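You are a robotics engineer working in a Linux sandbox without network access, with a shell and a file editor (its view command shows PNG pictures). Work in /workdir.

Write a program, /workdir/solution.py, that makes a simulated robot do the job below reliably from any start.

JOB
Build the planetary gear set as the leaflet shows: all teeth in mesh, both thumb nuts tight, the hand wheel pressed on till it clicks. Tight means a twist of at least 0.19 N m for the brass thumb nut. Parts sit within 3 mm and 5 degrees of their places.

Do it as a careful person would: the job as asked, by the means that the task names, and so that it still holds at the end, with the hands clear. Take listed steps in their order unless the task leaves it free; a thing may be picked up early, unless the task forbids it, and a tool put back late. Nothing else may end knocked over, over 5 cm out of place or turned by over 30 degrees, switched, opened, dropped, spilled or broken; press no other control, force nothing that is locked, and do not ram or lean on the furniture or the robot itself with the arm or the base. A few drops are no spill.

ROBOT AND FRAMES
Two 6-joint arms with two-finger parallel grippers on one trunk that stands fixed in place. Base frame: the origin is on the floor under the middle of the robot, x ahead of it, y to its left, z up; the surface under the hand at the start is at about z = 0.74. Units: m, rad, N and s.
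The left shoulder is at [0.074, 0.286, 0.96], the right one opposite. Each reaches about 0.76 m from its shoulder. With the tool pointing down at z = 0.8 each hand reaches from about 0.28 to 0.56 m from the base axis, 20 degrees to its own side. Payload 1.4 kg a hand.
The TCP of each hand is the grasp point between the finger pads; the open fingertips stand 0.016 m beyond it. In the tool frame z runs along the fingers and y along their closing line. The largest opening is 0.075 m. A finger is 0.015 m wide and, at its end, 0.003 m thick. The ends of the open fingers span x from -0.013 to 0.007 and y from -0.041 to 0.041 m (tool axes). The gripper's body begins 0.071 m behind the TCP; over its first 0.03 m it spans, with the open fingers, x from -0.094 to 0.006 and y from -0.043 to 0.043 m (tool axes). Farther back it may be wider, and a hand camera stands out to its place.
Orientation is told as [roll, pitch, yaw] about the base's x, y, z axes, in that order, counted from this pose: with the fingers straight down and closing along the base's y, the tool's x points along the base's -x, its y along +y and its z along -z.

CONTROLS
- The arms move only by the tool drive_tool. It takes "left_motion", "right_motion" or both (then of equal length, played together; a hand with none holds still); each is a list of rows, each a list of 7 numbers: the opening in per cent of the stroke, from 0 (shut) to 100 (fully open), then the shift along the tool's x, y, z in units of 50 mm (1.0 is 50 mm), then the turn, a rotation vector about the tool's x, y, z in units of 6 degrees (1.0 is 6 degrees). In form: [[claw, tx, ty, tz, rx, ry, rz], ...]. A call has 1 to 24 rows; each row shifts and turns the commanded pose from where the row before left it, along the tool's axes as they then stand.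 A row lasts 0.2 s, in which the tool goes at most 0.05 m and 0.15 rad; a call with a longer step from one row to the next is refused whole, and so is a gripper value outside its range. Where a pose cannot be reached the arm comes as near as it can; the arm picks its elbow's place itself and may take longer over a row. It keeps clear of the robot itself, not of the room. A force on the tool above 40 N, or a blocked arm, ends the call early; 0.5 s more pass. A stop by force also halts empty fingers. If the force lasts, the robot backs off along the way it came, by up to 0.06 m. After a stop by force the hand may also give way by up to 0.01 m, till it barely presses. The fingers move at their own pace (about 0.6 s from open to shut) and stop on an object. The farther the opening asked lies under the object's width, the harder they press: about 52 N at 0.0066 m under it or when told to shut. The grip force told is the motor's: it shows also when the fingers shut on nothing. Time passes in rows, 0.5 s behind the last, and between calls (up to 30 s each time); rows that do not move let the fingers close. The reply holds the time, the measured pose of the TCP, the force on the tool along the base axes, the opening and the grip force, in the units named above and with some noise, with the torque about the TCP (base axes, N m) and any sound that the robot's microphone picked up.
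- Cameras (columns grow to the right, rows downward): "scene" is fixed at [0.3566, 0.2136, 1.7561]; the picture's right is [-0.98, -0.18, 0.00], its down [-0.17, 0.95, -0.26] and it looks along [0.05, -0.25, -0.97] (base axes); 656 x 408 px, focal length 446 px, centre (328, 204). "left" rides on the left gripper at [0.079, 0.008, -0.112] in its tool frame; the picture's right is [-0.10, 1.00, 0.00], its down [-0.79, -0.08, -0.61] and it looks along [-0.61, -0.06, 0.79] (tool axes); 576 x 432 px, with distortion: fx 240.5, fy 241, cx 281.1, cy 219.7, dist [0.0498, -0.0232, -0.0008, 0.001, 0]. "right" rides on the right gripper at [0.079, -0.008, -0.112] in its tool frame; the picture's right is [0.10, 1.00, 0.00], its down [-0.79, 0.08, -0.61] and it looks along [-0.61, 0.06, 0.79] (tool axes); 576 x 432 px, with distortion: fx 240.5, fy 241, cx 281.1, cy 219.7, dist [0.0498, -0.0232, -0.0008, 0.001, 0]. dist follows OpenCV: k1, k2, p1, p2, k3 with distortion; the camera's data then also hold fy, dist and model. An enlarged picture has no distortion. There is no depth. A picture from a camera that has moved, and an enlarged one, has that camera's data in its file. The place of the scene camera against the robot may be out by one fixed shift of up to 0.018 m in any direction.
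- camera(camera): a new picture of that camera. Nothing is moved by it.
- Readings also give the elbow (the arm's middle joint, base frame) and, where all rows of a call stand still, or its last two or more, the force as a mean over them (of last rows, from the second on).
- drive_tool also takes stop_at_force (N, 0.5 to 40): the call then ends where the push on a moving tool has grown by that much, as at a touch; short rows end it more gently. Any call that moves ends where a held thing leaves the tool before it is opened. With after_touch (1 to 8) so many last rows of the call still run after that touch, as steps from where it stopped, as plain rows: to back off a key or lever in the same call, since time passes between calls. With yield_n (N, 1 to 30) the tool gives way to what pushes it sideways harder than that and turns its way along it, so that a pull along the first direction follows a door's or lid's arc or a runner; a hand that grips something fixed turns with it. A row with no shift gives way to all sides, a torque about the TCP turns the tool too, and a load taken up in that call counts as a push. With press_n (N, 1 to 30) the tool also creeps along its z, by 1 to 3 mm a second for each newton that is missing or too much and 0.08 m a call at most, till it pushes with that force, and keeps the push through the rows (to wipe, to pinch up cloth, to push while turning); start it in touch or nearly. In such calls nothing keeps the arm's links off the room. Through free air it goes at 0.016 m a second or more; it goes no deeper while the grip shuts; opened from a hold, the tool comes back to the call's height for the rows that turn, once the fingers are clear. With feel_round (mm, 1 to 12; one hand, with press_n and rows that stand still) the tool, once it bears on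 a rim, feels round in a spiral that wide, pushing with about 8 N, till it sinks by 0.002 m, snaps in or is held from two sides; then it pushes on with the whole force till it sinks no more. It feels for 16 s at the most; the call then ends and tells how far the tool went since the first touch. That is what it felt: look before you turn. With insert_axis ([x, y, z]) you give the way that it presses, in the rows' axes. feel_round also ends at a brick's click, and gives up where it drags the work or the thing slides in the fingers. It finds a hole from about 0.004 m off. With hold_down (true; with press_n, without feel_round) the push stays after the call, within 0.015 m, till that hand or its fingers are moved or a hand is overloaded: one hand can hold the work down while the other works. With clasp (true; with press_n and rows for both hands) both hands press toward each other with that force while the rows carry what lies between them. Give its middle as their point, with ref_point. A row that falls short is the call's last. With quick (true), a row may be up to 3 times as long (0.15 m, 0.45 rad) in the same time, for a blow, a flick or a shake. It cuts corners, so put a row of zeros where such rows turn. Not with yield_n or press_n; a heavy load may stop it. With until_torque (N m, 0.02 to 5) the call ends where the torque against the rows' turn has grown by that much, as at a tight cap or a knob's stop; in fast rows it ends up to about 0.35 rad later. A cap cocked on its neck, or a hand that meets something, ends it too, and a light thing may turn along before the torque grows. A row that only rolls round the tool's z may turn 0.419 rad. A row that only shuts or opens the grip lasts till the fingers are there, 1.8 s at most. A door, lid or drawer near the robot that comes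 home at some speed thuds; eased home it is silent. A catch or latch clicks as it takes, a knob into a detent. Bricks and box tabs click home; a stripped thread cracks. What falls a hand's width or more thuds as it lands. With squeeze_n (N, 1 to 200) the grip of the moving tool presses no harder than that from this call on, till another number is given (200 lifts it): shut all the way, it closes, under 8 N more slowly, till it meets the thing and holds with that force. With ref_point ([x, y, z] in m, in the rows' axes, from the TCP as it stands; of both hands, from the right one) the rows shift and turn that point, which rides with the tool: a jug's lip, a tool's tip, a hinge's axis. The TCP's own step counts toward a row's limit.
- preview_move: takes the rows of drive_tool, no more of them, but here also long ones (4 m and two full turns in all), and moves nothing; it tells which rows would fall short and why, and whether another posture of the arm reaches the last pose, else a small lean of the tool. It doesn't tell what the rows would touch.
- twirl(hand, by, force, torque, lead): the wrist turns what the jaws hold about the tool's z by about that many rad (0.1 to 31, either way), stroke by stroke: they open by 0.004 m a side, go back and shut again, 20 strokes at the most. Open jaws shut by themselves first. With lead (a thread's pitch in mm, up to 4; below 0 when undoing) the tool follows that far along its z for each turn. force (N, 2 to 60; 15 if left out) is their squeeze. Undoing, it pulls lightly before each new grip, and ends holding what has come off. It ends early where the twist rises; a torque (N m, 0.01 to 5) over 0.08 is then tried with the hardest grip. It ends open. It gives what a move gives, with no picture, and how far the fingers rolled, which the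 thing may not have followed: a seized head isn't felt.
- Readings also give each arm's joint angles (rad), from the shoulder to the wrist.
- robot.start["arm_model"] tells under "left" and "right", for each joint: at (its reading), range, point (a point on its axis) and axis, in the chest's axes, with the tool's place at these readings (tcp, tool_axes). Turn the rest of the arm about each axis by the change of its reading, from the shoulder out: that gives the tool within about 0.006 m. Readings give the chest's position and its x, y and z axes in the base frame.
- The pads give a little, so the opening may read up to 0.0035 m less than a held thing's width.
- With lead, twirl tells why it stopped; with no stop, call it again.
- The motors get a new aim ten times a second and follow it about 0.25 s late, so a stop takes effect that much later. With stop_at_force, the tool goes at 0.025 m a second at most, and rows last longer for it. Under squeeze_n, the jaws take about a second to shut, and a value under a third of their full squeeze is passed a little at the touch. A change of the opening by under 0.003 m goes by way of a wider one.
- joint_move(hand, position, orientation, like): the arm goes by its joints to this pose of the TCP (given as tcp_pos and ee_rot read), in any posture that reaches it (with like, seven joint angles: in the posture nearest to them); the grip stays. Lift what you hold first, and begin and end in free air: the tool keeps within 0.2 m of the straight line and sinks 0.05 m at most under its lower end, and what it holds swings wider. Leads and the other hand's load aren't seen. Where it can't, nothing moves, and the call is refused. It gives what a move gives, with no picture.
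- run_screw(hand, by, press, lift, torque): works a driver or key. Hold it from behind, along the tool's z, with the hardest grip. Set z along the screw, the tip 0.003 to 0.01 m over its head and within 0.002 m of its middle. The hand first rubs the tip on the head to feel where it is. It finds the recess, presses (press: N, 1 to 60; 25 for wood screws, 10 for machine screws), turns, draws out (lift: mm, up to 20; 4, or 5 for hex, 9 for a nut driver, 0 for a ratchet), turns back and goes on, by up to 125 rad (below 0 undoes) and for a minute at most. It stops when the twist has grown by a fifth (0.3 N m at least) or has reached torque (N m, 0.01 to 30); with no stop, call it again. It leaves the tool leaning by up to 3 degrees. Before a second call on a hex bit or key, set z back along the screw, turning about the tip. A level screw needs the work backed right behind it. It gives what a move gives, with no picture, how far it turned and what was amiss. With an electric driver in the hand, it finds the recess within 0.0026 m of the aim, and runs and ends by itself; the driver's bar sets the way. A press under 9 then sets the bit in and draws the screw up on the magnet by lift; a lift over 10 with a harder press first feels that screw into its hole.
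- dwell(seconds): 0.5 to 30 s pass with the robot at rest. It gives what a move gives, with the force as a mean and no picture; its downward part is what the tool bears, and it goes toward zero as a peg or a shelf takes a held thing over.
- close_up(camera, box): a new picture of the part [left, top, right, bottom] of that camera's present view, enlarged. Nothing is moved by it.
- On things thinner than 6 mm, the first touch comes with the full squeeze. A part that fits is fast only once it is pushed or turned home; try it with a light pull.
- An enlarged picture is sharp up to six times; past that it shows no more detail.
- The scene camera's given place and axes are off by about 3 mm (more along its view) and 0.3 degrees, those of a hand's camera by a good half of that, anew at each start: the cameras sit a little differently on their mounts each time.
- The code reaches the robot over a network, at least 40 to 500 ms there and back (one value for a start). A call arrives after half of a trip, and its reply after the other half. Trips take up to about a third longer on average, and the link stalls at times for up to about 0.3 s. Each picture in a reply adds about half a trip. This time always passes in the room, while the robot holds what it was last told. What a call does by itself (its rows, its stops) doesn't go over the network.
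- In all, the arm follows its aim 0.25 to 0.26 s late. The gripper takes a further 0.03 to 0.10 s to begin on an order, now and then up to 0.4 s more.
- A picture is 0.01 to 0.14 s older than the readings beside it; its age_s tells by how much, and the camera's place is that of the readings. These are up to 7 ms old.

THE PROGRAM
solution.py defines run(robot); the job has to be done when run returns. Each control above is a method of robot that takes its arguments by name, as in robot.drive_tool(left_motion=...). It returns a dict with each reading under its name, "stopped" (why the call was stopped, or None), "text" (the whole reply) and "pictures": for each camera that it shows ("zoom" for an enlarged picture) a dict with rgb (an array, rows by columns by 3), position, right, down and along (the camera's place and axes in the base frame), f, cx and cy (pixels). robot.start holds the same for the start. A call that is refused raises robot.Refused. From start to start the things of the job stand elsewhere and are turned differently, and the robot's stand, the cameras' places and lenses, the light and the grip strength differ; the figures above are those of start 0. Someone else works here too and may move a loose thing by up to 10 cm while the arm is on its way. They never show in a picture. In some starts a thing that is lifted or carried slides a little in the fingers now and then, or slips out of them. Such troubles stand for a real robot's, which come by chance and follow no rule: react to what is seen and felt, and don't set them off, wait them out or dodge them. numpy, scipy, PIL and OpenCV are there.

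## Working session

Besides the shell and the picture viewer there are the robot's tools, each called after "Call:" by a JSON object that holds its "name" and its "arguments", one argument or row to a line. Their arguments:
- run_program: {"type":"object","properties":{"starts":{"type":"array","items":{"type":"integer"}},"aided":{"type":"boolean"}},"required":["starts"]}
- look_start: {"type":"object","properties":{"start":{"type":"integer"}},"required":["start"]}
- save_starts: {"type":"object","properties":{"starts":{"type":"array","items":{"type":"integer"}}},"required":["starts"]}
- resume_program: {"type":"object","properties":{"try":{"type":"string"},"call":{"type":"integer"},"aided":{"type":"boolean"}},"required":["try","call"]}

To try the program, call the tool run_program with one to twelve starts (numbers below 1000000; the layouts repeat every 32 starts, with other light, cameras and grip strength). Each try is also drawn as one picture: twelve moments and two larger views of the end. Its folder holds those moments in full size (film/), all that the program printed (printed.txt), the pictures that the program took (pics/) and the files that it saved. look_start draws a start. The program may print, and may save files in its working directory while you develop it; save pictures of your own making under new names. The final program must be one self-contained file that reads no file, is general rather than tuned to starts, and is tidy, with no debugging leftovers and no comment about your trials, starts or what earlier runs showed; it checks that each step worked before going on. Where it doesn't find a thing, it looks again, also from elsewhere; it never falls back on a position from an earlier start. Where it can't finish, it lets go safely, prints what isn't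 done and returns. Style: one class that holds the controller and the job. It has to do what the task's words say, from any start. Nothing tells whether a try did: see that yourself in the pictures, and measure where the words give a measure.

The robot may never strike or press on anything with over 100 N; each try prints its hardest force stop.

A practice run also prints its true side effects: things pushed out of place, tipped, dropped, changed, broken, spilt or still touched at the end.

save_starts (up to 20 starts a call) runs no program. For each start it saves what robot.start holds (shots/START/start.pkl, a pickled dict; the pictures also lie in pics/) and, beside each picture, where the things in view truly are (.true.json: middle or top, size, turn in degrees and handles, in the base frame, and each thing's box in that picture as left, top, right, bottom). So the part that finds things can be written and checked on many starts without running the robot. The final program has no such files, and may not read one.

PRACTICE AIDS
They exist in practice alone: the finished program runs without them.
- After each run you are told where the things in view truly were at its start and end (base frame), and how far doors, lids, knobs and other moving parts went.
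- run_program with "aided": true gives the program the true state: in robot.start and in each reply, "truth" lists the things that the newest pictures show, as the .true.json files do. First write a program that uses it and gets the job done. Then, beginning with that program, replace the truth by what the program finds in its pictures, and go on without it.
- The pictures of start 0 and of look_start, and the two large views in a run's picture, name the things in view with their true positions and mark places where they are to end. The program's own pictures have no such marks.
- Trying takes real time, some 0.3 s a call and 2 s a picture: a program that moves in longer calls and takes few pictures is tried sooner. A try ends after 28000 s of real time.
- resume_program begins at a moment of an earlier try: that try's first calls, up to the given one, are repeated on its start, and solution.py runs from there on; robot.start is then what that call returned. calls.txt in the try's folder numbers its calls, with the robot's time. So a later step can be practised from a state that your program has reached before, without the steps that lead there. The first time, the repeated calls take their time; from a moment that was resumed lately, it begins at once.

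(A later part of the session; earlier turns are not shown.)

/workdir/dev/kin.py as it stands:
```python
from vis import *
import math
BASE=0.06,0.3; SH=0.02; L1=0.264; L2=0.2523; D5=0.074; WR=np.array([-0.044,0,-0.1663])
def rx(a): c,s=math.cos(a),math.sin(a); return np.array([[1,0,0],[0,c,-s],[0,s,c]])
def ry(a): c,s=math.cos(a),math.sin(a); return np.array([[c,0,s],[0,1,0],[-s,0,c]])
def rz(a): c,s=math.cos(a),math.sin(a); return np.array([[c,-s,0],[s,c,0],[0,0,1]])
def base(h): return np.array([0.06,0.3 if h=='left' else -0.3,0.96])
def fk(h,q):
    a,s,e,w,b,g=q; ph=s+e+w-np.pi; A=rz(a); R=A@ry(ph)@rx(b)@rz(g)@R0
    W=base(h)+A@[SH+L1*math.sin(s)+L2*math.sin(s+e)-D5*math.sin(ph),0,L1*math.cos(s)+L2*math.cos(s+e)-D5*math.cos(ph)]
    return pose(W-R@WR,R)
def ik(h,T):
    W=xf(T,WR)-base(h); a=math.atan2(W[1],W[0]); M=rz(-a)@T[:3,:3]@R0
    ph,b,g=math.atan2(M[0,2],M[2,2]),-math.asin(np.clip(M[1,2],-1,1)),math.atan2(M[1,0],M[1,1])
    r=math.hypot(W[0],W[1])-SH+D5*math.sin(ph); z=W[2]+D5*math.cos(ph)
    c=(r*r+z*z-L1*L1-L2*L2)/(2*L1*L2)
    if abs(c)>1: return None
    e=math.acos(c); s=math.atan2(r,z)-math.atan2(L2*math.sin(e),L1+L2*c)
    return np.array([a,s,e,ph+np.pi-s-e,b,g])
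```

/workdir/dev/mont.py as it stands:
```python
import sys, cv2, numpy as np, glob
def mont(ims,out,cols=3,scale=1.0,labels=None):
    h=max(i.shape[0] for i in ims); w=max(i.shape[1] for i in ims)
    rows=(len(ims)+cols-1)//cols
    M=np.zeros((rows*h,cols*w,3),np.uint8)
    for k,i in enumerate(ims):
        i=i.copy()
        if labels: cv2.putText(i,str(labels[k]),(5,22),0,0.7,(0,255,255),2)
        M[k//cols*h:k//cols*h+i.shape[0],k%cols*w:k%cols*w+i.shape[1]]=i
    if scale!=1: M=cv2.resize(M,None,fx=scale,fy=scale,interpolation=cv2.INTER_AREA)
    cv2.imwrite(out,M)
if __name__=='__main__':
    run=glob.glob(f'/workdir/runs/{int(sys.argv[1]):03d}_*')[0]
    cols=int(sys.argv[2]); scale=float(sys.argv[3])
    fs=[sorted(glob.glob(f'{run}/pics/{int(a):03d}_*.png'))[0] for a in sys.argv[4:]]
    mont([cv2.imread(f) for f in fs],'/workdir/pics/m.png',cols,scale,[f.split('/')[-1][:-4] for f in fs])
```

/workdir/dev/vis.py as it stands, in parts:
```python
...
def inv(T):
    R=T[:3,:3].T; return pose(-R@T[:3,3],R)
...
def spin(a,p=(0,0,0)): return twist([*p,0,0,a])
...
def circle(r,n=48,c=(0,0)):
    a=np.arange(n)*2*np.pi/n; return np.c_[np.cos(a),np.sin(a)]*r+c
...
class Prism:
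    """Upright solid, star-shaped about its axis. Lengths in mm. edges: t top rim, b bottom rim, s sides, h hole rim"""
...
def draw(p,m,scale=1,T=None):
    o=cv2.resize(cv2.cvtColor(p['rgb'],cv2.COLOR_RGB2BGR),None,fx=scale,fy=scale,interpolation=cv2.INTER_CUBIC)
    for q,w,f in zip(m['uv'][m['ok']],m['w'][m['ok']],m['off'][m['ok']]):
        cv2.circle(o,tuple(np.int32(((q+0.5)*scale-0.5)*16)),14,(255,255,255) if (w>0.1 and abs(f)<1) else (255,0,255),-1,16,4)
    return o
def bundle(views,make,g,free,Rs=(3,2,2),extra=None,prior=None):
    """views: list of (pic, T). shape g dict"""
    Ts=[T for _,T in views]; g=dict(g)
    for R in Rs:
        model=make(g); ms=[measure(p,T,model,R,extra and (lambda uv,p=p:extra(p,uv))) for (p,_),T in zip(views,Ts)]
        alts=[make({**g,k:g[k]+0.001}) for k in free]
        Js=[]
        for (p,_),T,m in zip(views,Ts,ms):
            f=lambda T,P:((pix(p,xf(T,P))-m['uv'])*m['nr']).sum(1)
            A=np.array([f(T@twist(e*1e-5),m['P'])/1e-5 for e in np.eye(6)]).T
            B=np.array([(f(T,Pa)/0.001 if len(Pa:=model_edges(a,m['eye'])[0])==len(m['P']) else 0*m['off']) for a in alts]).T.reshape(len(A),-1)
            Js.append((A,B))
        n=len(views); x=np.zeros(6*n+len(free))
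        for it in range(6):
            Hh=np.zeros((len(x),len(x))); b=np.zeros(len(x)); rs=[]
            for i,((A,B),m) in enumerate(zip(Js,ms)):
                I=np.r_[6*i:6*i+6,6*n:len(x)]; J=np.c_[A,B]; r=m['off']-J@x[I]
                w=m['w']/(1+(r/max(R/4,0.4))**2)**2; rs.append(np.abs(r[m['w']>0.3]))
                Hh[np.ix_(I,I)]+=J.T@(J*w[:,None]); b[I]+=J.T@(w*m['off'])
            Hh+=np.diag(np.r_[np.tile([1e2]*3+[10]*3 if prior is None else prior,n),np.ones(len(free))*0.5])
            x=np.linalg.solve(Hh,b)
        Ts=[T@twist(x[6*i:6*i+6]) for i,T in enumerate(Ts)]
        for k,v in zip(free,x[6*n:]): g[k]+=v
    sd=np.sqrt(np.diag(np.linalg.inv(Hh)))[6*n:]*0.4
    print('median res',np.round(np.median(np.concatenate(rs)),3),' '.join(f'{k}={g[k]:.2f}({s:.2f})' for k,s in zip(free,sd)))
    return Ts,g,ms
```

```bash
cd /workdir; head -40 runs/007_start0/printed.txt | cut -c1-200; cat > /tmp/v.py <<'EOF'
import sys; sys.path.insert(0,'/workdir/dev')
from lib import *; from mont import mont
L=pickle.load(open('runs/007_start0/log.pkl','rb'))
B=lambda e:cv2.cvtColor(e['pic']['rgb'],cv2.COLOR_RGB2BGR)
import glob
fs=sorted(glob.glob('runs/007_start0/pics/*zoom.png'))
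mont([cv2.imread(f) for f in fs[8:11]+fs[12:15]],'pics/m.png',3,0.85,[f[-12:-9] for f in fs[8:11]+fs[12:15]])
EOF
python3 /tmp/v.py
```

```text
j0 from 1 63.1 [ 0.24 -0.2   0.42 -0.31 -0.13  0.16] [-1.   0.9 -0.3] [0.6, -0.2, 1.3]
j0 from -1 65.4 [-0.01 -0.19  0.21 -0.23 -0.15  0.18] [ 0.6 -0.4  0.4] [1.0, 1.0, 0.2]
j1 from 1 67.8 [ 0.01  0.16  0.27 -0.23 -0.14  0.04] [-0.3 -0.6 -2.3] [0.4, 0.4, 0.4]
j1 from -1 70.1 [-0.14  0.08 -0.45  0.34  0.17  0.19] [ 0.8 -0.3  1.3] [-2.4, -1.8, -0.4]
j2 from 1 72.4 [ 0.08 -0.01  0.07  0.13 -0.08  0.09] [-0.9 -0.2 -0.1] [-0.1, 0.2, -0.4]
j2 from -1 74.8 [-0.07 -0.17  0.34 -0.3   0.09  0.24] [ 0.2 -0.4 -0.2] [-1.4, -1.2, -0.2]
j3 from 1 76.9 [ 0.15 -0.07 -0.03  0.1   0.    0.25] [-0.7  0.7  0.7] [1.3, 1.4, 0.7]
j3 from -1 79.0 [ 0.04 -0.12  0.48 -0.49  0.09  0.25] [-0.2  0.3 -1.2] [0.5, 1.0, 0.0]
j4 from 1 80.9 [ 0.1   0.04  0.24 -0.14  0.25  0.3 ] [-1.2  0.7 -1.2] [-0.7, -0.5, 0.2]
j4 from -1 82.8 [ 0.15 -0.16  0.43 -0.5  -0.04  0.25] [-0.2  0.9 -0.8] [3.0, 2.4, 0.7]
j5 from 1 85.0 [ 0.09 -0.06  0.25 -0.17 -0.11  0.31] [-0.4 -0.1 -0.6] [1.2, 1.3, -0.4]
j5 from -1 87.1 [ 0.1  -0.02  0.23 -0.18 -0.11  0.18] [-0.4  0.1 -0.8] [1.3, 1.9, -0.1]
dwell 88.7 [ 0.11 -0.05  0.29 -0.22 -0.11  0.18] [-0.5  0.1 -0.9] [1.0, 0.6, 0.6]
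dwell 90.2 [ 0.11 -0.05  0.29 -0.22 -0.11  0.18] [-0.5  0.1 -0.9] [1.1, 0.2, -0.4]
dwell 91.8 [ 0.11 -0.05  0.29 -0.22 -0.11  0.18] [-0.5  0.1 -0.9] [1.0, 0.3, -0.2]
dither 0.02 1 95.3 [ 0.02 -0.16 -0.08  0.1   0.09  0.26] [0.  0.3 1.5] [-1.0, -0.5, -0.7]
dither 0.02 -1 99.1 [ 0.16 -0.12  0.51 -0.35 -0.23 -0.04] [-0.9  0.1 -1.3] [1.1, -0.2, 0.7]
dither 0.012 1 102.6 [ 0.11 -0.1   0.22 -0.12  0.    0.17] [-0.7  0.4 -0.2] [0.3, -0.1, 0.3]
dither 0.012 -1 106.3 [ 0.09 -0.26  0.38 -0.25  0.04  0.26] [-0.6  0.3  0.3] [-0.3, -0.1, 0.1]
down 107.5 [ 0.23 -0.43  0.49 -0.25  0.03  0.22] [-1.4  1.1  1.1] [-2.5, -0.6, 0.2]
down 108.7 [ 0.11 -0.55  0.04  0.09  0.05  0.29] [-0.1  0.8  3.9] [-0.1, 0.0, 0.7]
down 109.8 [ 0.15 -0.61  0.24 -0.05  0.05  0.25] [-0.5  1.   3.5] [0.0, 1.2, 0.3]
down 111.0 [ 0.11 -0.56  0.26 -0.12  0.05  0.29] [-0.2  0.8  3. ] [0.9, -0.6, -0.7]
down 112.1 [ 0.1  -0.62  0.21 -0.12  0.03  0.3 ] [0.2 0.9 3.6] [0.1, 0.5, 0.4]
down 113.3 [ 0.12 -0.63  0.41 -0.2   0.05  0.28] [-0.4  0.7  2.9] [0.5, -0.3, 0.3]
down 114.4 [ 0.17 -0.48  0.    0.06  0.05  0.23] [-0.1  1.4  3.5] [0.8, -0.2, 0.1]
down 115.6 [ 0.04 -0.39  0.14  0.    0.08  0.25] [-0.1  0.3  2.3] [-0.8, -0.4, -0.5]
89  120.6 [0.4468, -0.0939, 0.7758] [-0.014, 0.039, 0.456] F [-0.1, -0.5, -0.4] M [0.02, 0.0, 0.01] w 0.0226 0.1 None
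91  122.2 [0.4466, -0.0956, 0.775] [-0.022, 0.045, 0.456] F [0.0, -1.7, 1.4] M [0.14, 0.03, 0.05] w 0.0074 52.3 None
93  123.5 [0.4463, -0.094, 0.7752] [-0.023, 0.056, 0.456] F [-1.1, -2.3, 0.5] M [0.33, -0.09, 0.0] w 0.0074 52.0 None
drag 123.5 [-0.41 -0.52  0.52  0.42 -0.38  0.82] [-0.21 -5.62  2.6 ] [-1.1, -2.3, 0.5]
94  124.6 [0.4445, -0.0897, 0.7754] [-0.024, 0.07, 0.45] F [-0.2, -3.3, 0.4] M [0.32, 0.04, 0.01] w 0.0073 51.8 None
drag 124.6 [-0.71 -0.47  0.56  1.14 -0.35  0.78] [-2.  -9.2  2.8] [-0.2, -3.3, 0.4]
95  125.8 [0.4435, -0.0834, 0.7754] [-0.026, 0.077, 0.452] F [-4.1, -3.8, 0.3] M [0.33, -0.1, 0.01] w 0.0073 51.7 None
drag 125.8 [-0.77 -0.44  0.62  1.48 -0.39  0.96] [ -3.   -10.78   2.8 ] [-4.1, -3.8, 0.3]
96  126.9 [0.443, -0.0764, 0.7759] [-0.026, 0.08, 0.454] F [-1.1, -4.0, -0.5] M [0.38, 0.09, 0.01] w 0.0073 52.1 None
drag 126.9 [-0.82 -0.56  0.78  1.62 -0.33  1.13] [ -3.5  -11.66   3.3 ] [-1.1, -4.0, -0.5]
97  128.1 [0.4436, -0.069, 0.7761] [-0.028, 0.082, 0.454] F [-0.5, -2.8, 0.5] M [0.34, 0.18, 0.01] w 0.0074 51.9 None
drag 128.1 [-0.87 -0.31  0.28  2.01 -0.38  1.18] [ -2.89 -12.14   3.51] [-0.5, -2.8, 0.5]
98  129.2 [0.4434, -0.061, 0.7763] [-0.031, 0.078, 0.454] F [-1.1, -3.1, 1.5] M [0.31, 0.12, 0.03] w 0.0074 51.9 None
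```

View /workdir/pics/m.png

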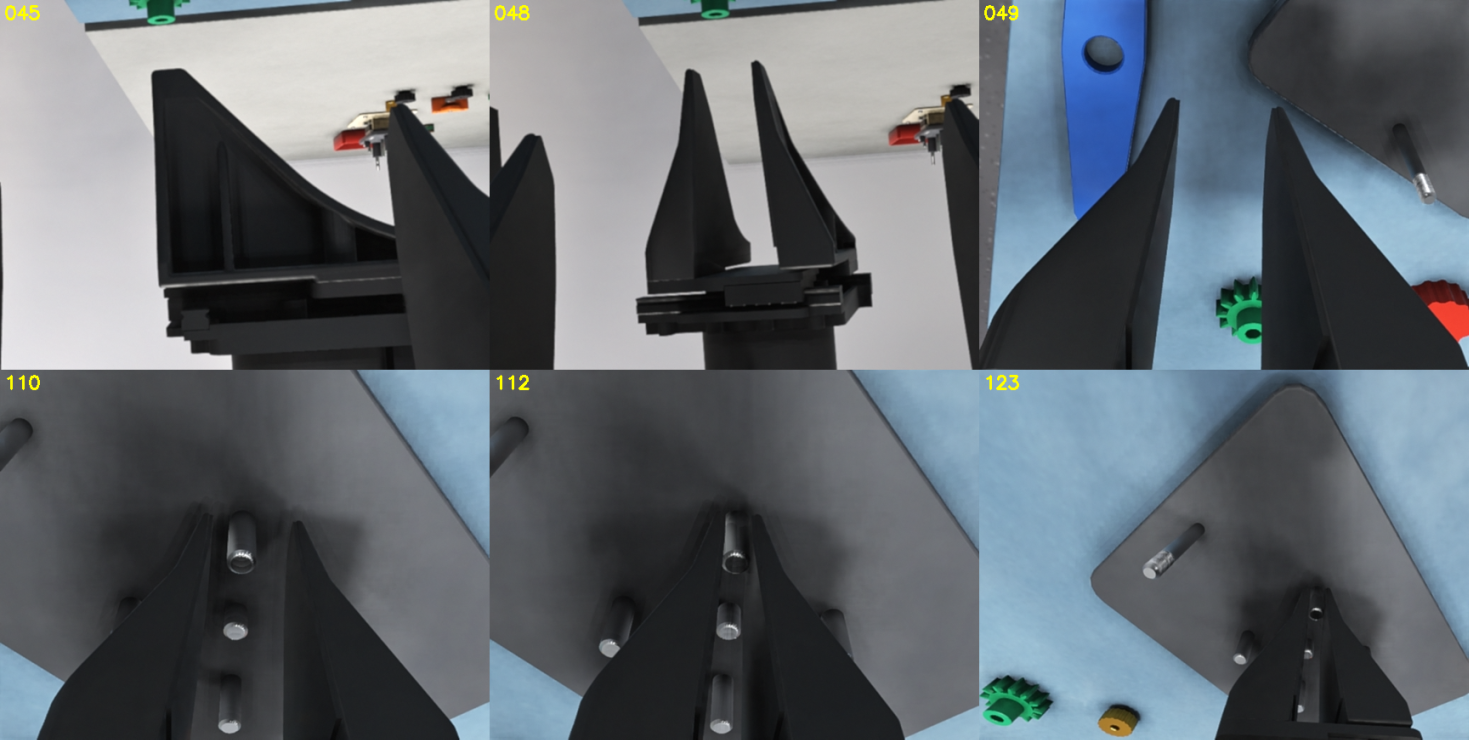

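```bash
cd /workdir; cat > /tmp/sh.py <<'EOF'
import sys; sys.path.insert(0,'/workdir/dev')
from kin import *; from mont import mont
np.set_printoptions(precision=2,suppress=True,linewidth=200)
L6=pickle.load(open('runs/006_start0/log.pkl','rb')); L7=pickle.load(open('runs/007_start0/log.pkl','rb'))
def teeth(n,prof,sub=3):
    prof=np.array(prof,float); t=np.linspace(0,len(prof)-1,(len(prof)-1)*sub+1)
    r,w=[np.interp(t,range(len(prof)),prof[:,i]) for i in(0,1)]
    a=np.arcsin(w/r); r=np.r_[r,r[-1],r[::-1],r[0]]; a=np.r_[-a,0,a[::-1],np.pi/n]
    A=(a+2*np.pi/n*np.arange(n)[:,None]).ravel(); return np.tile(r,n)[:,None]*np.c_[np.cos(A),np.sin(A)]
def gear(g):
    return [Prism(teeth(12,[(g['rr'],g['w0']),(17,g['w1']),(18.7,g['w2']),(g['rt'],g['w3'])]),g['zb'],g['zc'],edges='tb'),
            Prism(teeth(12,[(g['rr'],g['v0']),(17,g['v1']),(g['vt'],g['v3'])]),0,g['h'],edges='tb')]
G=dict(rr=14.2,w0=2.0,w1=2.0,w2=1.5,w3=0.5,rt=20.4,zb=2.5,zc=9.5,v0=0.6,v1=0.6,vt=19.5,v3=0.2,h=12)
def flute(n,r,d,k=6):
    a=np.arange(n*k)*2*np.pi/n/k; return (r-d*(1-np.cos(n*a))/2)[:,None]*np.c_[np.cos(a),np.sin(a)]
def bridge(g):
    t=np.arcsin((g['R']-g['r'])/86); out=[]
    e=np.linspace(-np.pi/2+t,np.pi/2-t,12); E=np.c_[86+g['r']*np.cos(e),g['r']*np.sin(e)]
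    m=np.linspace(np.pi/2-t,np.pi/2+t,3); M=g['R']*np.c_[np.cos(m),np.sin(m)]
    half=np.vstack([E,np.linspace(E[-1],M[0],30)[1:-1],M,np.linspace(M[-1],-E[0],30)[1:-1]])
    return [Prism(np.vstack([half,-half]),0,g['h'],hole=g['hc'],edges='tbh')]+[Prism(g['he'],g['h']-0.01,g['h'],at=(s*g['xe'],0),edges='t') for s in(1,-1)]
S={'planet':(L7,[0.346,-0.325],-142,lambda g:gear(g)+[Prism(g['hr'],12,g['hh'],hole=g['bore'],edges='tbsh')],dict(G,hr=8,hh=24,bore=4.4),None),
'sun':(L6,[0.441,0.101],158,lambda g:gear(g)+[Prism(g['hr'],12,g['hh']),Prism(g['sr'],g['hh'],g['sh'])],dict(G,hr=7,hh=38,sr=4,sh=47),None),
'wheel':(L6,[0.527,-0.269],-8,lambda g:[Prism(flute(14,g['r'],g['d']),0,g['h'],edges='tb')],dict(r=21,d=1.4,h=16),None),
'nut':(L6,[0.573,-0.335],-37,lambda g:[Prism(flute(18,g['r'],g['d']),g['z0'],g['h'],hole=g['bore'],edges='tbh')],dict(r=13,d=0.8,h=14,z0=0,bore=3.5),None),
'sleeve':(L6,[0.445,0.32],0,lambda g:[Prism(g['r'],0,g['h'],hole=g['bore'],edges='tbsh')],dict(r=8,h=28,bore=4),None),
'ring':(L6,[0.582,0.19],152,lambda g:[Prism(g['r'],0,g['h'],hole=g['ri'],edges='tbsh'),Prism(60,g['zb'],g['zc'],hole=teeth(36,[(g['rt'],g['w0']),(54,g['w1']),(57.8,g['w2'])],2),edges='hl')],dict(r=65,h=22,ri=58,zb=2.5,zc=9.5,rt=51.6,w0=3.6,w1=2.7,w2=1.2),None),
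'bridge':(L7,[0.32,-0.161],-83,bridge,dict(R=17,r=11,h=8,hc=8,he=4,xe=86),None)}
ims=[]
for k in sys.argv[1:]:
    L,xy,yaw,make,g,_=S[k]; views=[]
    for e in L:
        if e['tag']!=k or e['n']==98: continue
        p=e['pic']; best=None
        per={'planet':30,'sun':30,'wheel':360/14,'nut':20,'ring':10}.get(k)
        T0=inv(p['T'])@spin(np.radians(yaw),[*xy,0.74])
        for ph in ([0] if per is None or k in('planet','sun') else [0,per/2]):
            T=T0@spin(np.radians(ph)); so=sys.stdout; sys.stdout=None
            Ts,_,ms=bundle([(p,T)],make,g,[],Rs=(16,10,6,4,3),prior=[1e6]*2+[1e8,1e7,1e7,1e2]); sys.stdout=so
            sc=(ms[0]['w']*np.exp(-ms[0]['off']**2)).sum()
            if best is None or sc>best[0]: best=(sc,Ts[0],ph)
        D=inv(T0)@best[1]; print(k,e['n'],best[2],D[:3,3]*1e3,np.degrees(lg(D[:3,:3])))
        views.append((p,best[1]))
    fixed={'planet':['hh'],'sun':['h'],'wheel':['h'],'nut':['h'],'sleeve':['h'],'ring':['r'],'bridge':['xe']}[k]
    Ts,g,ms=bundle(views,make,g,[a for a in g if a not in fixed],Rs=(6,5,4,3,3,3),prior=[1e5]*2+[1e7,1e7,1e7,1e2])
    for (p,_),T in zip(views,Ts):
        D=p['T']@T; print('   ',D[:3,3]*1e3,np.degrees(Rot.from_matrix(D[:3,:3]).as_euler('xyz')))
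    ims+=[draw(views[i][0],ms[i],1.5) for i in(0,-1 if k not in('planet','sun') else 2)]
mont(ims,'pics/m.png',2,1)
EOF
python3 /tmp/sh.py planet sun
```

```text
planet 5 0 [-0.44  0.09 -0.22] [ 0.   -0.01 -0.66]
planet 9 0 [ 0.29 -0.2  -0.15] [-0.01 -0.    0.29]
planet 13 0 [ 1.2  -0.29 -0.25] [ 0.01 -0.01 -0.78]
planet 17 0 [ 0.41 -0.21 -0.12] [-0.01  0.01 -0.16]
median res 1.074 rr=13.85(0.02) w0=2.27(0.57) w1=1.69(0.07) w2=1.52(0.02) w3=0.34(0.03) rt=20.25(0.03) zb=1.84(0.06) zc=9.74(0.05) v0=-0.03(0.02) v1=0.49(0.01) vt=19.53(0.03) v3=0.61(0.02) h=12.15(0.03) hr=8.04(0.01) bore=4.38(0.02)
    [ 346.69 -324.76  739.21] [   0.     -0.01 -142.9 ]
    [ 345.74 -324.97  739.42] [  -0.01   -0.   -141.74]
    [ 345.36 -325.74  739.07] [   0.01   -0.02 -142.33]
    [ 345.49 -325.17  740.98] [  -0.01    0.   -142.48]
sun 62 0 [ 0.34 -0.48  0.78] [-0.02 -0.    1.03]
sun 66 0 [ 0.78  0.05 -0.13] [ 0.02  0.01 -1.19]
sun 70 0 [0.52 0.76 1.01] [-0.02  0.03  1.14]
sun 74 0 [ 0.54 -0.85 -0.32] [ 0.01 -0.01 -0.28]
median res 1.037 rr=14.31(0.01) w0=1.65(0.02) w1=1.76(0.01) w2=1.47(0.01) w3=0.49(0.02) rt=20.26(0.02) zb=2.28(0.03) zc=10.07(0.02) v0=1.39(0.03) v1=0.75(0.01) vt=19.48(0.02) v3=0.23(0.02) hr=7.23(0.01) hh=37.56(0.02) sr=4.21(0.01) sh=46.79(0.03)
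    [440.48 101.76 741.11] [ -0.01  -0.   159.56]
    [440.16 101.02 739.18] [  0.01   0.02 156.87]
    [440.22 100.39 741.04] [ -0.04   0.01 158.68]
    [440.66 102.26 739.49] [  0.02  -0.01 157.59]
```

View /workdir/pics/m.png

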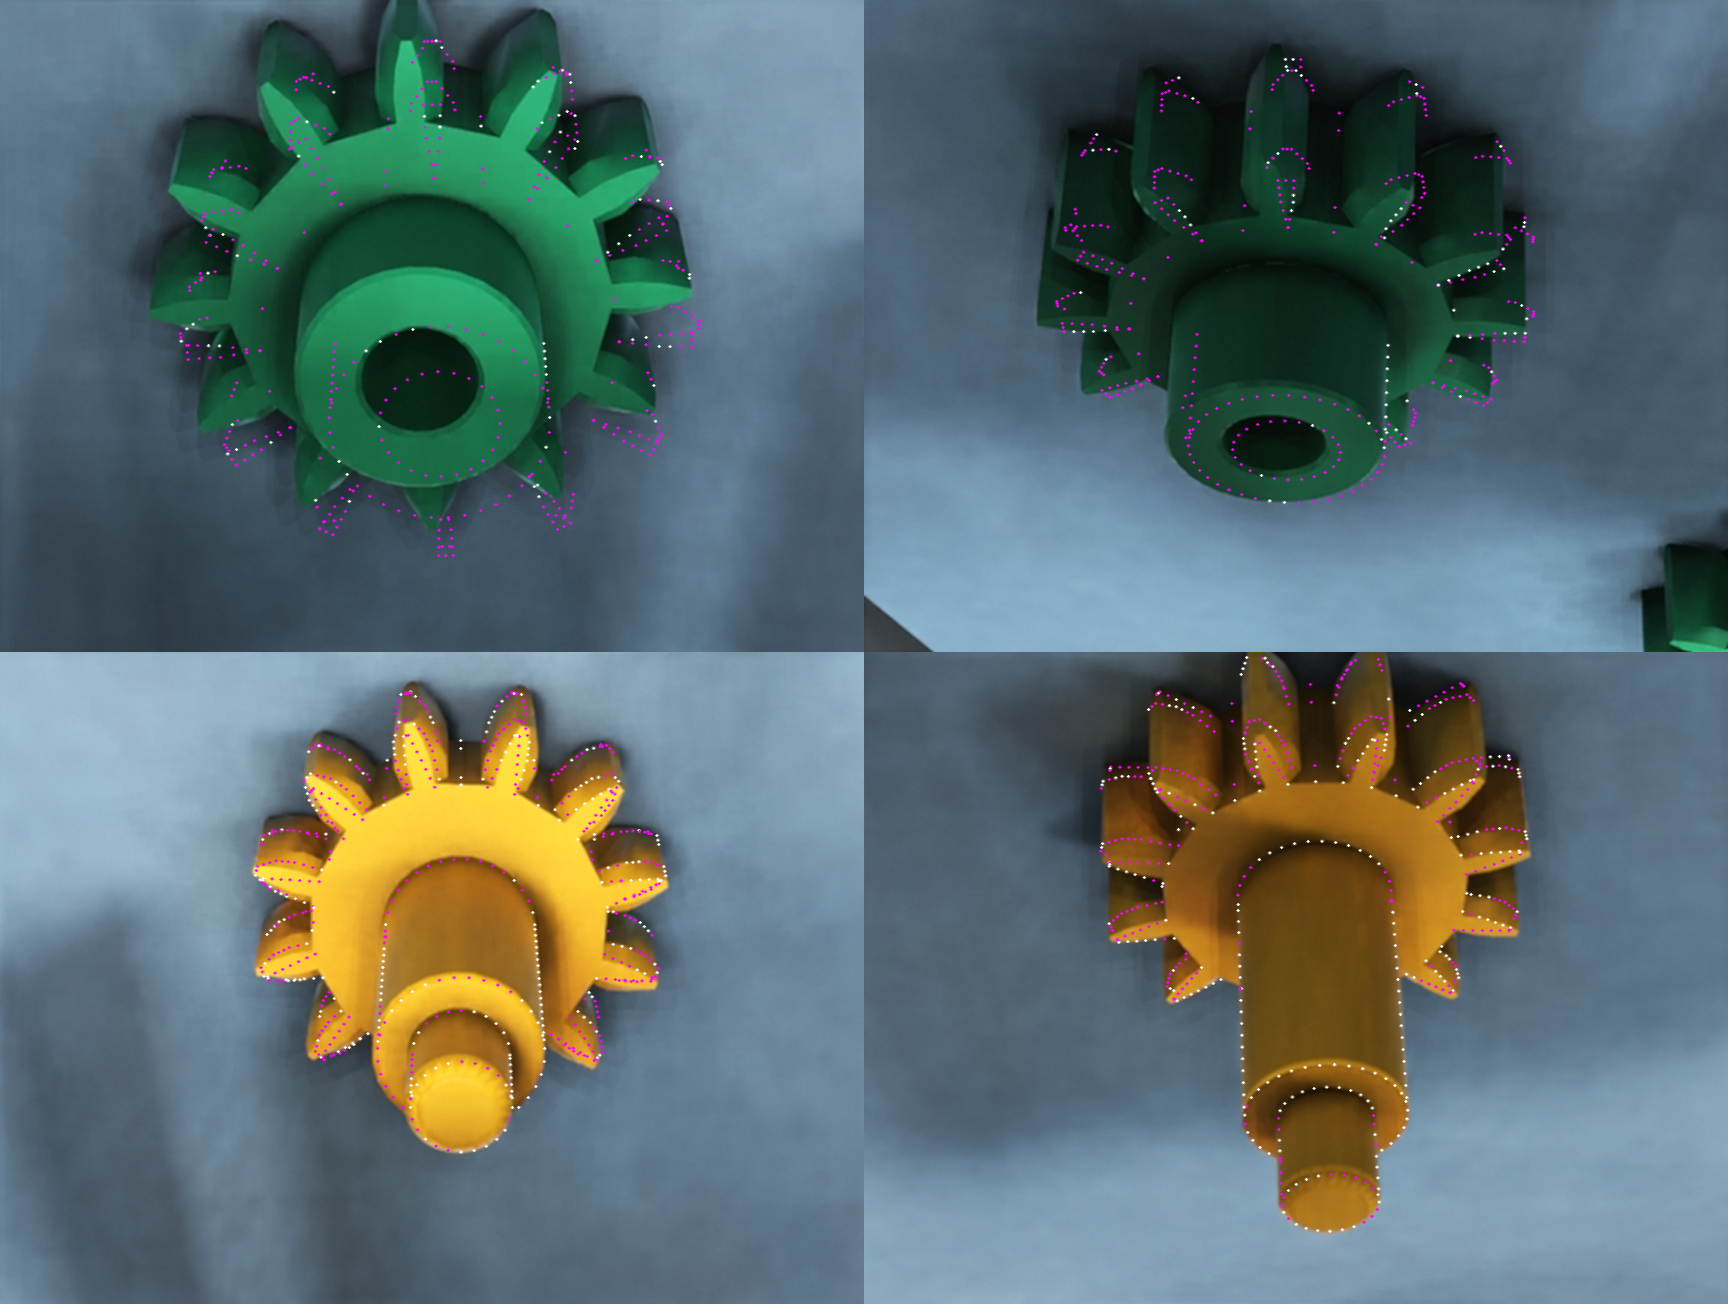

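```bash
cd /workdir; cat > dev/geo.py <<'EOF'
import math
from types import SimpleNamespace as Record

import cv2
import numpy as np
from scipy.optimize import least_squares

MM = 1e-3
DEG = math.pi / 180
UP = np.array([0.0, 0.0, 1.0])
TABLE = 0.74


# ---------------------------------------------------------------- poses

def rot(x=0.0, y=0.0, z=0.0):
    """The matrix of a rotation vector."""
    return cv2.Rodrigues(np.array([x, y, z], float))[0]


def rotvec(R):
    v = np.array([R[2, 1] - R[1, 2], R[0, 2] - R[2, 0], R[1, 0] - R[0, 1]]) / 2
    sine = np.linalg.norm(v)
    return v if sine < 1e-9 else v * math.atan2(sine, (np.trace(R[:3, :3]) - 1) / 2) / sine


def pose(p=(0, 0, 0), R=None):
    T = np.eye(4)
    T[:3, 3] = p
    if R is not None:
        T[:3, :3] = R
    return T


def twist(x):
    return pose(x[:3], rot(*x[3:]))


def spin(angle, p=(0, 0, 0)):
    return pose(p, rot(z=angle))


def inv(T):
    return pose(-T[:3, :3].T @ T[:3, 3], T[:3, :3].T)


def apply(T, P):
    return np.asarray(P, float) @ T[:3, :3].T + T[:3, 3]


def raised(T, dz):
    return pose(dz * UP) @ T


def heading(T):
    return math.atan2(T[1, 0], T[0, 0])


def lean(T):
    return math.acos(np.clip(T[2, 2], -1, 1))


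def wrap(angle, period=2 * math.pi):
    return (angle + period / 2) % period - period / 2


def gap(A, B):
    """Horizontal distance of two poses."""
    return float(np.linalg.norm(A[:2, 3] - B[:2, 3]))


# ---------------------------------------------------------------- shapes (given in mm)

def polar(r, a):
    return np.c_[r * np.cos(a), r * np.sin(a)]


def toothed(n, flank):
    """Outline of n teeth, each flank given as (radius, half width) from root to tip."""
    steps = np.arange(0, len(flank) - 0.9, 0.5)
    r, w = (np.interp(steps, range(len(flank)), col) for col in zip(*flank))
    a = np.arcsin(w / r)
    r, a = np.r_[r, r[::-1], r[0]], np.r_[-a, a[::-1], math.pi / n]
    return polar(np.tile(r, n), (a + 2 * math.pi / n * np.arange(n)[:, None]).ravel())


def fluted(n, radius, depth):
    a = np.arange(8 * n) * math.pi / 4 / n
    return polar(radius - depth * (1 - np.cos(n * a)) / 2, a)


def rounded(discs, n=200):
    """Convex outline round discs (x, y, radius), in n even steps."""
    a = np.arange(360) * DEG
    reach = [x * np.cos(a) + y * np.sin(a) + r for x, y, r in discs]
    x, y, r = np.array(discs, float)[np.argmax(reach, 0)].T
    P = np.c_[x, y] + polar(r, a)
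    P = np.vstack([P, P[:1]])
    s = np.r_[0, np.cumsum(np.linalg.norm(np.diff(P, axis=0), axis=1))]
    return np.array([np.interp(np.arange(n) * s[-1] / n, s, c) for c in P.T]).T


def prism(outline, z0, z1, at=(0, 0), hole=None, edges="tbs", weight=1.0):
    """An upright solid; outline and hole are radii or polygons round its axis.

    edges names what shows in pictures: top rim, bottom rim, sides, hole's upper and lower rim.
    """
    def loop(o):
        if np.isscalar(o):
            o = polar(o, np.linspace(0, 2 * math.pi, int(np.clip(6 * o, 24, 160)), endpoint=False))
        table = np.interp(np.linspace(-math.pi, math.pi, 1441), np.arctan2(o[:, 1], o[:, 0]),
                          np.linalg.norm(o, axis=1), period=2 * math.pi)
        return o * MM, table * MM

    s = Record(z0=z0 * MM, z1=z1 * MM, at=np.array(at) * MM, edges=edges, weight=weight,
               round=np.isscalar(outline), hole=None)
    s.outline, s.outer = loop(outline)
    s.radius = s.outer.max()
    if hole is not None:
        s.hole, s.inner = loop(hole)
    return s


def inside(s, P, grow=0.0):
    """Which points lie in the solid s, grown by a margin."""
    x, y = P[..., 0] - s.at[0], P[..., 1] - s.at[1]
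    r, k = np.hypot(x, y), np.rint((np.arctan2(y, x) / math.pi + 1) * 720).astype(int)
    hit = (r < s.outer[k] + grow) & (P[..., 2] > s.z0 - grow) & (P[..., 2] < s.z1 + grow)
    return hit if s.hole is None else hit & (r > s.inner[k] - grow)


def blocked(solids, P, eye, grow=-0.12 * MM):
    """Which of the lines from the points P to the eye pass through the solids."""
    D = eye - P
    dz = np.where(np.abs(D[:, 2]) < 1e-7, 1e-7, D[:, 2])
    a = (D[:, :2] ** 2).sum(1) + 1e-12
    result = np.zeros(len(P), bool)
    for s in solids:
        Q = P[:, :2] - s.at
        b = (Q * D[:, :2]).sum(1)
        half = np.sqrt(np.maximum(b * b - a * ((Q * Q).sum(1) - (s.radius + grow) ** 2), 0))
        low, high = (s.z0 - grow - P[:, 2]) / dz, (s.z1 + grow - P[:, 2]) / dz
        t0 = np.maximum(np.maximum(np.minimum(low, high), (-b - half) / a), 0)
        t1 = np.minimum(np.minimum(np.maximum(low, high), (-b + half) / a), 1)
        i = np.flatnonzero((t1 > t0) & ~result)
        t = t0[i, None] + (t1 - t0)[i, None] * np.linspace(0.002, 0.998, 16)
        result[i] = inside(s, P[i, None] + t[..., None] * D[i, None], grow).any(1)
    return result


def contour(solids, eye):
    """Points, tangents and weights along the edges that the solids may show to the eye."""
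    out = []
    for s in solids:
        for key, loop, z in (("t", s.outline, s.z1), ("b", s.outline, s.z0),
                             ("h", s.hole, s.z1), ("l", s.hole, s.z0)):
            if key in s.edges:
                t = np.roll(loop, -1, 0) - np.roll(loop, 1, 0)
                t /= np.linalg.norm(t, axis=1)[:, None]
                out.append(np.c_[loop + s.at, np.full(len(t), z), t, np.tile([0, s.weight], (len(t), 1))])
        if "s" in s.edges and s.round:
            d = eye[:2] - s.at
            side = math.acos(min(1, s.radius / np.linalg.norm(d)))
            z = np.linspace(s.z0, s.z1, round((s.z1 - s.z0) / MM) + 2)[1:-1]
            for xy in s.at + polar(s.radius, math.atan2(d[1], d[0]) + np.array([side, -side])):
                out.append(np.c_[np.tile(xy, (len(z), 1)), z, np.tile([0, 0, 1, s.weight], (len(z), 1))])
    out = np.vstack(out)
    return out[:, :3], out[:, 3:6], out[:, 6]


# ---------------------------------------------------------------- pictures

def pixel(view, P):
    """Where points of the base frame lie in a view."""
    X = apply(inv(view.pose), P)
    return X[..., :2] / np.maximum(X[..., 2:], 1e-3) * view.f + view.centre


def sample(image, uv):
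    uv = np.clip(uv, -1e4, 1e4).astype(np.float32)
    return cv2.remap(image, uv[..., 0], uv[..., 1], cv2.INTER_LINEAR, borderMode=cv2.BORDER_REPLICATE)


def make_view(picture, T):
    rgb = picture["rgb"].astype(np.float32)
    return Record(pose=T, f=picture["f"], centre=np.array([picture["cx"], picture["cy"]]) - 0.5,
                  size=np.array(rgb.shape[1::-1]), rgb=picture["rgb"], masks={},
                  tone=cv2.GaussianBlur(np.sqrt(rgb + 8) * 14, (0, 0), 0.7),
                  log=np.log(cv2.GaussianBlur(rgb, (0, 0), 0.7) + 6))


def colour_mask(view, colour):
    """From -1 to 1: how surely each pixel has this colour."""
    if colour not in view.masks:
        r, g, b = cv2.split(view.log)
        if colour == "green":
            m = np.minimum(g - r - 0.35, 2 * (g - b - 0.04))
        elif colour == "blue":
            m = np.minimum(b - g - 0.36, b - r - 0.75)
        elif colour == "warm":
            m = np.maximum(r, g - 0.15) - b - 0.22
        view.masks[colour] = np.clip(m / 0.15, -1, 1)
    return view.masks[colour]


def silhouette(view, solids, T, shrink):
    """The solids' shadow in a view that is shrunk by a whole factor."""
    image = np.zeros(view.size[::-1] // shrink, np.uint8)
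    for s in solids:
        ends = pixel(view, apply(T, [[*s.at, s.z0], [*s.at, s.z1]]))
        for z in np.linspace(s.z0, s.z1, 2 + min(40, int(np.linalg.norm(ends[1] - ends[0]) / shrink / 1.5))):
            loops = [pixel(view, apply(T, np.c_[o + s.at, np.full(len(o), z)]))
                     for o in (s.outline, s.hole) if o is not None]
            cv2.fillPoly(image, [np.int32(((o + 0.5) / shrink - 0.5) * 16) for o in loops], 1, shift=4)
    return image


def search(view, solids, poses, mask, reach):
    """The pose, moved across the view by up to reach, whose shadow best covers the mask."""
    distance = np.linalg.norm(poses[0][:3, 3] - view.pose[:3, 3])
    shrink = max(1, int(0.45 * MM * view.f / distance))
    w, h = view.size // shrink
    small = cv2.resize(mask[:h * shrink, :w * shrink], (w, h), interpolation=cv2.INTER_AREA)
    pad = int(reach * view.f / distance / shrink) + 1
    small = cv2.copyMakeBorder(small, pad, pad, pad, pad, cv2.BORDER_CONSTANT, value=0)
    best = None
    for T in poses:
        shadow = silhouette(view, solids, T, shrink)
        x, y, w, h = cv2.boundingRect(shadow)
        if w == 0:
            continue
        scores = cv2.matchTemplate(small[y:y + h + 2 * pad, x:x + w + 2 * pad],
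                                   shadow[y:y + h, x:x + w].astype(np.float32), cv2.TM_CCORR)
        _, score, _, place = cv2.minMaxLoc(scores)
        if best is None or score > best[0]:
            best = score, T, (np.array(place) - pad) * shrink
    if best is None:
        return poses[0]
    _, T, shift = best
    depth = apply(inv(view.pose), T[:3, 3])[2]
    return pose(view.pose[:3, :2] @ shift * depth / view.f) @ T


def measure(view, solids, T, reach, mask=None, hidden=None):
    """Finds the solids' edges in a view, within reach of where the pose T puts them.

    With a mask, only the outer outline is sought, as the border of that mask.
    """
    eye = apply(inv(T), view.pose[:3, 3])
    P, tangent, weight = contour(solids, eye)
    uv = pixel(view, apply(T, P))
    keep = (uv > 3).all(1) & (uv < view.size - 4).all(1) & ~blocked(solids, P, eye)
    if hidden is not None:
        keep &= ~hidden(apply(T, P), view.pose[:3, 3])
    normal = np.cross(tangent, eye - P)
    normal /= np.linalg.norm(normal, axis=1)[:, None] + 1e-12
    if mask is not None:
        left, right = (blocked(solids, eye + 2 * (P + side * 0.4 * MM * normal - eye), eye, 0) for side in (1, -1))
        keep &= left != right
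        normal[left] *= -1
    if not keep.any():
        return None
    P, uv, normal, weight = P[keep], uv[keep], normal[keep], weight[keep]
    along = pixel(view, apply(T, P + 1e-4 * tangent[keep])) - uv
    across = along[:, ::-1] * [-1, 1] / (np.linalg.norm(along, axis=1)[:, None] + 1e-12)
    outward = ((pixel(view, apply(T, P + 1e-4 * normal)) - uv) * across).sum(1)
    across *= np.sign(outward)[:, None]
    scale = np.abs(outward) / 1e-4
    span = max(2.0, reach * np.median(scale))
    s = np.arange(-round(2 * span) - 3, round(2 * span) + 4) / 2
    lines = uv[:, None] + s[:, None] * across[:, None]
    if mask is None:
        profile = sum(sample(view.tone, lines + k * across[:, None, ::-1] * [1, -1]) for k in (-1, 0, 1)) / 3
        slope = (np.linalg.norm(profile[:, 2:] - profile[:, :-2], axis=2) - 1.2) / 6
    else:
        profile = sample(mask, lines)
        slope = (profile[:, :-2] - profile[:, 2:]) * (np.abs(profile[:, :-2] + profile[:, 2:]) < 1.6) * 3
    s, rows = s[2:-2], np.arange(len(P))
    before, here, after = slope[:, :-2], slope[:, 1:-1], slope[:, 2:]
    peaks = np.sqrt(np.maximum(here, 0)) * (here >= before) * (here > after) * np.exp(-(s / span) ** 2)
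    k = peaks.argmax(1)
    a, b, c = before[rows, k], here[rows, k], after[rows, k]
    offset = s[k] + np.clip((a - c) / np.minimum(a - 2 * b + c, -1e-6), -1, 1) / 4
    return Record(P=P, uv=uv, normal=normal, miss=offset / scale, scale=scale, weight=weight,
                  found=np.clip(b, 0, 1) * (peaks[rows, k] > 0))


def fit(views, solids, T, sigma, colour=None, hidden=None, coarse=(3, 2, 1), fine=(0.7, 0.5, 0.4), start=None):
    """The pose that best matches the views and the guess T, whose errors are sigma (mm, degrees).

    Returns it with the share of its edges that were found in place, and their number.
    """
    stiffness = np.diag(1 / (np.array(sigma) * np.repeat([MM, DEG], 3)) ** 2)
    guess, T = T, T if start is None else start
    share, count = 0.0, 0
    for reach, outline in [(r, True) for r in coarse if colour] + [(r, False) for r in fine]:
        found = [measure(v, solids, T, reach * MM, colour_mask(v, colour) if outline else None, hidden) for v in views]
        found = [m for m in found if m is not None]
        if not found:
            return guess, 0.0, 0
        P, normal, miss, scale, weight, seen = (np.concatenate([getattr(m, k) for m in found])
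                                                for k in ("P", "normal", "miss", "scale", "weight", "found"))
        J = np.c_[normal, np.cross(P, normal)]
        noise = np.hypot(0.1 * MM, 0.35 / scale)
        back = inv(T) @ guess
        back = np.r_[back[:3, 3], rotvec(back)]
        x = np.zeros(6)
        for _ in range(5):
            error = (miss - J @ x) / np.maximum(0.6 * reach * MM, 2 * noise)
            w = weight * seen / (1 + error ** 2) ** 2 / noise ** 2 / 8
            x = np.linalg.solve(J.T @ (J * w[:, None]) + stiffness, J.T @ (w * miss) + stiffness @ back)
        T = T @ twist(x)
        good = (np.abs(miss - J @ x) < 2.2 * noise) & (seen > 0.1)
        share, count = float((good * weight).sum() / weight.sum()), int(good.sum())
    return T, share, count
EOF
cat > dev/dbg.py <<'EOF'
from geo import *
from mont import mont
np.set_printoptions(precision=2,suppress=True,linewidth=200)
def overlay(view,solids,T,scale=1.5,hidden=None,mask=None,o=None,reach=0.4):
    if o is None: o=cv2.resize(cv2.cvtColor(view.rgb,cv2.COLOR_RGB2BGR),None,fx=scale,fy=scale,interpolation=cv2.INTER_CUBIC)
    m=measure(view,solids,T,reach*MM,mask,hidden)
    if m is None: return o
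    for q,f,d,sc in zip(m.uv,m.found,m.miss,m.scale):
        cv2.circle(o,tuple(np.int32(((q+0.5)*scale-0.5)*16)),14,(255,255,255) if (f>0.1 and abs(d)<2.2*np.hypot(1e-4,0.35/sc)) else (255,0,255),-1,16,4)
    return o
def shape_fit(views,Ts,make,g,free,reaches=(0.8,0.6,0.5,0.4,0.4),hidden=None,sig=(5,5,1,0.3,0.3,10)):
    g=dict(g); Ts=list(Ts); n=len(views); T0=list(Ts)
    K=1/(np.array(sig)*np.repeat([MM,DEG],3))**2
    for reach in reaches:
        model=make(g); alts=[make({**g,k:g[k]+0.001}) for k in free]; D=[]
        for v,T,G in zip(views,Ts,T0):
            m=measure(v,model,T,reach*MM,None,hidden); eye=apply(inv(T),v.pose[:3,3]); P=contour(model,eye)[0]
            idx=np.array([np.argmin(((P-p)**2).sum(1)) for p in m.P])
            B=np.array([((Pa[idx]-m.P)*m.normal).sum(1)/0.001 if len(Pa:=contour(a,eye)[0])==len(P) else 0*m.miss for a in alts]).T
            b=inv(T)@G; D.append((np.c_[m.normal,np.cross(m.P,m.normal),B],m,np.r_[b[:3,3],rotvec(b)]))
        x=np.zeros(6*n+len(free))
        for it in range(6):
            H=np.diag(np.r_[np.tile(K,n),np.ones(len(free))*4.]); bb=np.r_[np.concatenate([K*d[2] for d in D]),np.zeros(len(free))]; rs=[]
            for i,(J,m,_) in enumerate(D):
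                I=np.r_[6*i:6*i+6,6*n:len(x)]; r=m.miss-J@x[I]
                w=m.found*m.weight/(1+(r/(0.5*reach*MM))**2)**2/(1e-4)**2/8; rs.append(np.abs(r[m.found>0.3]))
                H[np.ix_(I,I)]+=J.T@(J*w[:,None]); bb[I]+=J.T@(w*m.miss)
            x=np.linalg.solve(H,bb)
        Ts=[T@twist(x[6*i:6*i+6]) for i,T in enumerate(Ts)]
        for k,v in zip(free,x[6*n:]): g[k]+=v
    sd=np.sqrt(np.diag(np.linalg.inv(H)))[6*n:]
    print('median res mm',np.round(np.median(np.concatenate(rs))*1e3,3),' '.join(f'{k}={g[k]:.2f}({s:.2f})' for k,s in zip(free,sd)))
    return Ts,g
EOF
cat > /tmp/sh.py <<'EOF'
import sys,pickle; sys.path.insert(0,'/workdir/dev')
from dbg import *
L6=pickle.load(open('runs/006_start0/log.pkl','rb')); L7=pickle.load(open('runs/007_start0/log.pkl','rb'))
def gear(g):
    return [prism(toothed(12,[(g['rr'],g['w0']),(17,g['w1']),(18.7,g['w2']),(g['rt'],g['w3'])]),g['zb'],g['zc'],edges='b'),
            prism(toothed(12,[(g['rr'],g['v0']),(17,g['v1']),(18.7,g['v2']),(g['vt'],g['v3'])]),0,g['h'],edges='t')]
G=dict(rr=14.2,w0=1.8,w1=2.0,w2=1.5,w3=0.4,rt=20.4,zb=1.5,zc=10,v0=0.8,v1=1.0,v2=0.7,vt=20.3,v3=0.2,h=12)
def bridge(g):
    return [prism(rounded([(86,0,g['r']),(-86,0,g['r']),(0,0,g['R'])]),0,g['h'],hole=g['hc'],edges='tbh')]+[prism(g['he'],g['h']-0.01,g['h'],at=(s*g['xe'],0),edges='t') for s in(1,-1)]
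S={'planet':(L7,[0.346,-0.325],-142,lambda g:gear(g)+[prism(g['hr'],12,g['hh'],hole=g['bore'],edges='tbsh')],dict(G,hr=9,hh=24,bore=4.4),'green'),
'sun':(L6,[0.441,0.101],158,lambda g:gear(g)+[prism(g['hr'],12,g['hh']),prism(g['sr'],g['hh'],g['sh'])],dict(G,hr=7.2,hh=37.5,sr=4.2,sh=47),'warm'),
'wheel':(L6,[0.527,-0.269],-8,lambda g:[prism(fluted(14,g['r'],g['d']),0,g['h'],edges='tb')],dict(r=21,d=1.4,h=16),'warm'),
'nut':(L6,[0.573,-0.335],-37,lambda g:[prism(fluted(18,g['r'],g['d']),g['z0'],g['h'],hole=g['bore'],edges='tbh')],dict(r=13,d=0.8,h=14,z0=0,bore=3.5),'warm'),
'sleeve':(L6,[0.445,0.32],0,lambda g:[prism(g['r'],0,g['h'],hole=g['bore'],edges='tbsh')],dict(r=8,h=28,bore=4),None),
'ring':(L6,[0.582,0.19],152,lambda g:[prism(g['r'],0,g['h'],hole=g['ri'],edges='tbsh'),prism(60,g['zb'],g['zc'],hole=toothed(36,[(g['rt'],g['w0']),(54,g['w1']),(57.8,g['w2'])]),edges='l'),prism(60,0,g['zh'],hole=toothed(36,[(g['vt'],g['v0']),(54,g['v1']),(57.8,g['v2'])]),edges='h')],dict(r=65,h=22,ri=58,zb=1.5,zc=10,zh=12,rt=51.6,w0=3.8,w1=2.7,w2=1.2,vt=51.8,v0=4.2,v1=3.7,v2=3),'warm'),
'bridge':(L7,[0.32,-0.161],-83,bridge,dict(R=17,r=11,h=8,hc=8,he=4,xe=86),'blue')}
ims=[]
for k in sys.argv[1:]:
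    L,xy,yaw,make,g,col=S[k]; views=[]; Ts=[]; model=make(g)
    for e in L:
        if e['tag']!=k or e['n']==98: continue
        v=make_view(e['pic'],e['pic']['T'])
        per={'planet':30,'sun':30,'wheel':360/14,'nut':20,'ring':10}.get(k)
        T0=spin(np.radians(yaw),[*xy,0.74])
        T=search(v,model,[T0] if per is None else [T0@spin(per*DEG*i/8) for i in range(-4,4)],colour_mask(v,col),0.008) if col else T0
        T,sh,n=fit([v],model,T,(5,5,2,0.3,0.3,10),col,fine=(0.7,0.5,0.4) if col else (2,1.5,1,0.5))
        D=inv(T0)@T; print(k,e['n'],round(sh,2),n,T[:3,3]*1e3,np.degrees(rotvec(D)))
        views.append(v); Ts.append(T)
    fixed={'planet':['hh'],'sun':['h'],'wheel':['h'],'nut':['h'],'sleeve':['h'],'ring':['r'],'bridge':['xe']}[k]
    Ts,g=shape_fit(views,Ts,make,g,[a for a in g if a not in fixed])
    for v,T in zip(views,Ts):
        T2,sh,n=fit([v],make(g),T,(5,5,5,5,5,10),col)
        print('   ',T[:3,3]*1e3,np.degrees(heading(T)).round(1),'free:',(T2-T)[:3,3]*1e3,np.degrees(T2[:2,2]),round(sh,2))
    ims+=[overlay(views[i],make(g),Ts[i],1.3) for i in(0,-1 if k not in('planet','sun') else 2)]
mont(ims,'pics/m.png',2,1)
EOF
python3 /tmp/sh.py planet sun
```

```text
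planet 5 0.82 287 [ 341.97 -326.71  741.63] [ 0.05 -0.07 -0.03]
planet 9 0.85 310 [ 341.16 -326.8   742.32] [ 0.01 -0.09  0.12]
planet 13 0.8 255 [ 344.6  -326.47  738.83] [0.24 0.12 0.15]
planet 17 0.85 283 [ 343.13 -325.81  741.61] [ 0.   -0.23  0.11]
median res mm 0.032 rr=14.37(0.07) w0=2.40(0.11) w1=2.25(0.07) w2=1.64(0.08) w3=0.67(0.22) rt=20.43(0.14) zb=1.60(0.16) zc=10.00(0.50) v0=1.18(0.06) v1=1.05(0.03) v2=0.82(0.04) vt=20.24(0.11) v3=0.38(0.10) h=12.46(0.08) hr=8.90(0.04) bore=4.14(0.04)
    [ 341.98 -326.7   741.21] -142.1 free: [-0.   -0.02 -0.08] [0.29 0.25] 0.95
    [ 341.08 -326.85  742.24] -141.9 free: [-0.01  0.01 -0.07] [0.34 0.13] 0.96
    [ 342.99 -325.87  739.74] -141.9 free: [-0.18  0.02  0.09] [0.25 0.35] 0.93
    [ 343.05 -325.84  741.43] -141.9 free: [ 0.01  0.01 -0.06] [0.11 0.07] 0.95
sun 62 0.82 311 [438.6  101.79 745.06] [-0.24  0.3  -0.35]
sun 66 0.84 316 [438.09 102.66 744.64] [ 0.22  0.2  -0.59]
sun 70 0.86 303 [439.7  100.22 741.54] [-0.25 -0.06 -0.28]
sun 74 0.83 327 [438.92 103.85 744.86] [ 0.15 -0.01 -0.3 ]
median res mm 0.048 rr=14.08(0.06) w0=2.37(0.11) w1=2.21(0.06) w2=1.55(0.07) w3=0.73(0.19) rt=19.95(0.10) zb=1.26(0.13) zc=10.00(0.50) v0=1.22(0.07) v1=1.03(0.03) v2=0.77(0.04) vt=19.78(0.08) v3=0.43(0.09) hr=7.26(0.03) hh=37.50(0.50) sr=4.32(0.03) sh=46.31(0.10)
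    [438.67 101.78 744.99] 157.7 free: [-0.02  0.    0.05] [-0.38 -0.16] 0.94
    [438.15 102.56 744.35] 157.4 free: [-0.02  0.01  0.04] [0.02 0.27] 0.97
    [439.38 100.14 741.9 ] 157.7 free: [-0.38 -0.16  0.42] [-0.11 -0.45] 0.93
    [438.92 103.84 744.71] 157.7 free: [-0.01  0.01  0.03] [ 0.2  -0.04] 0.96
```

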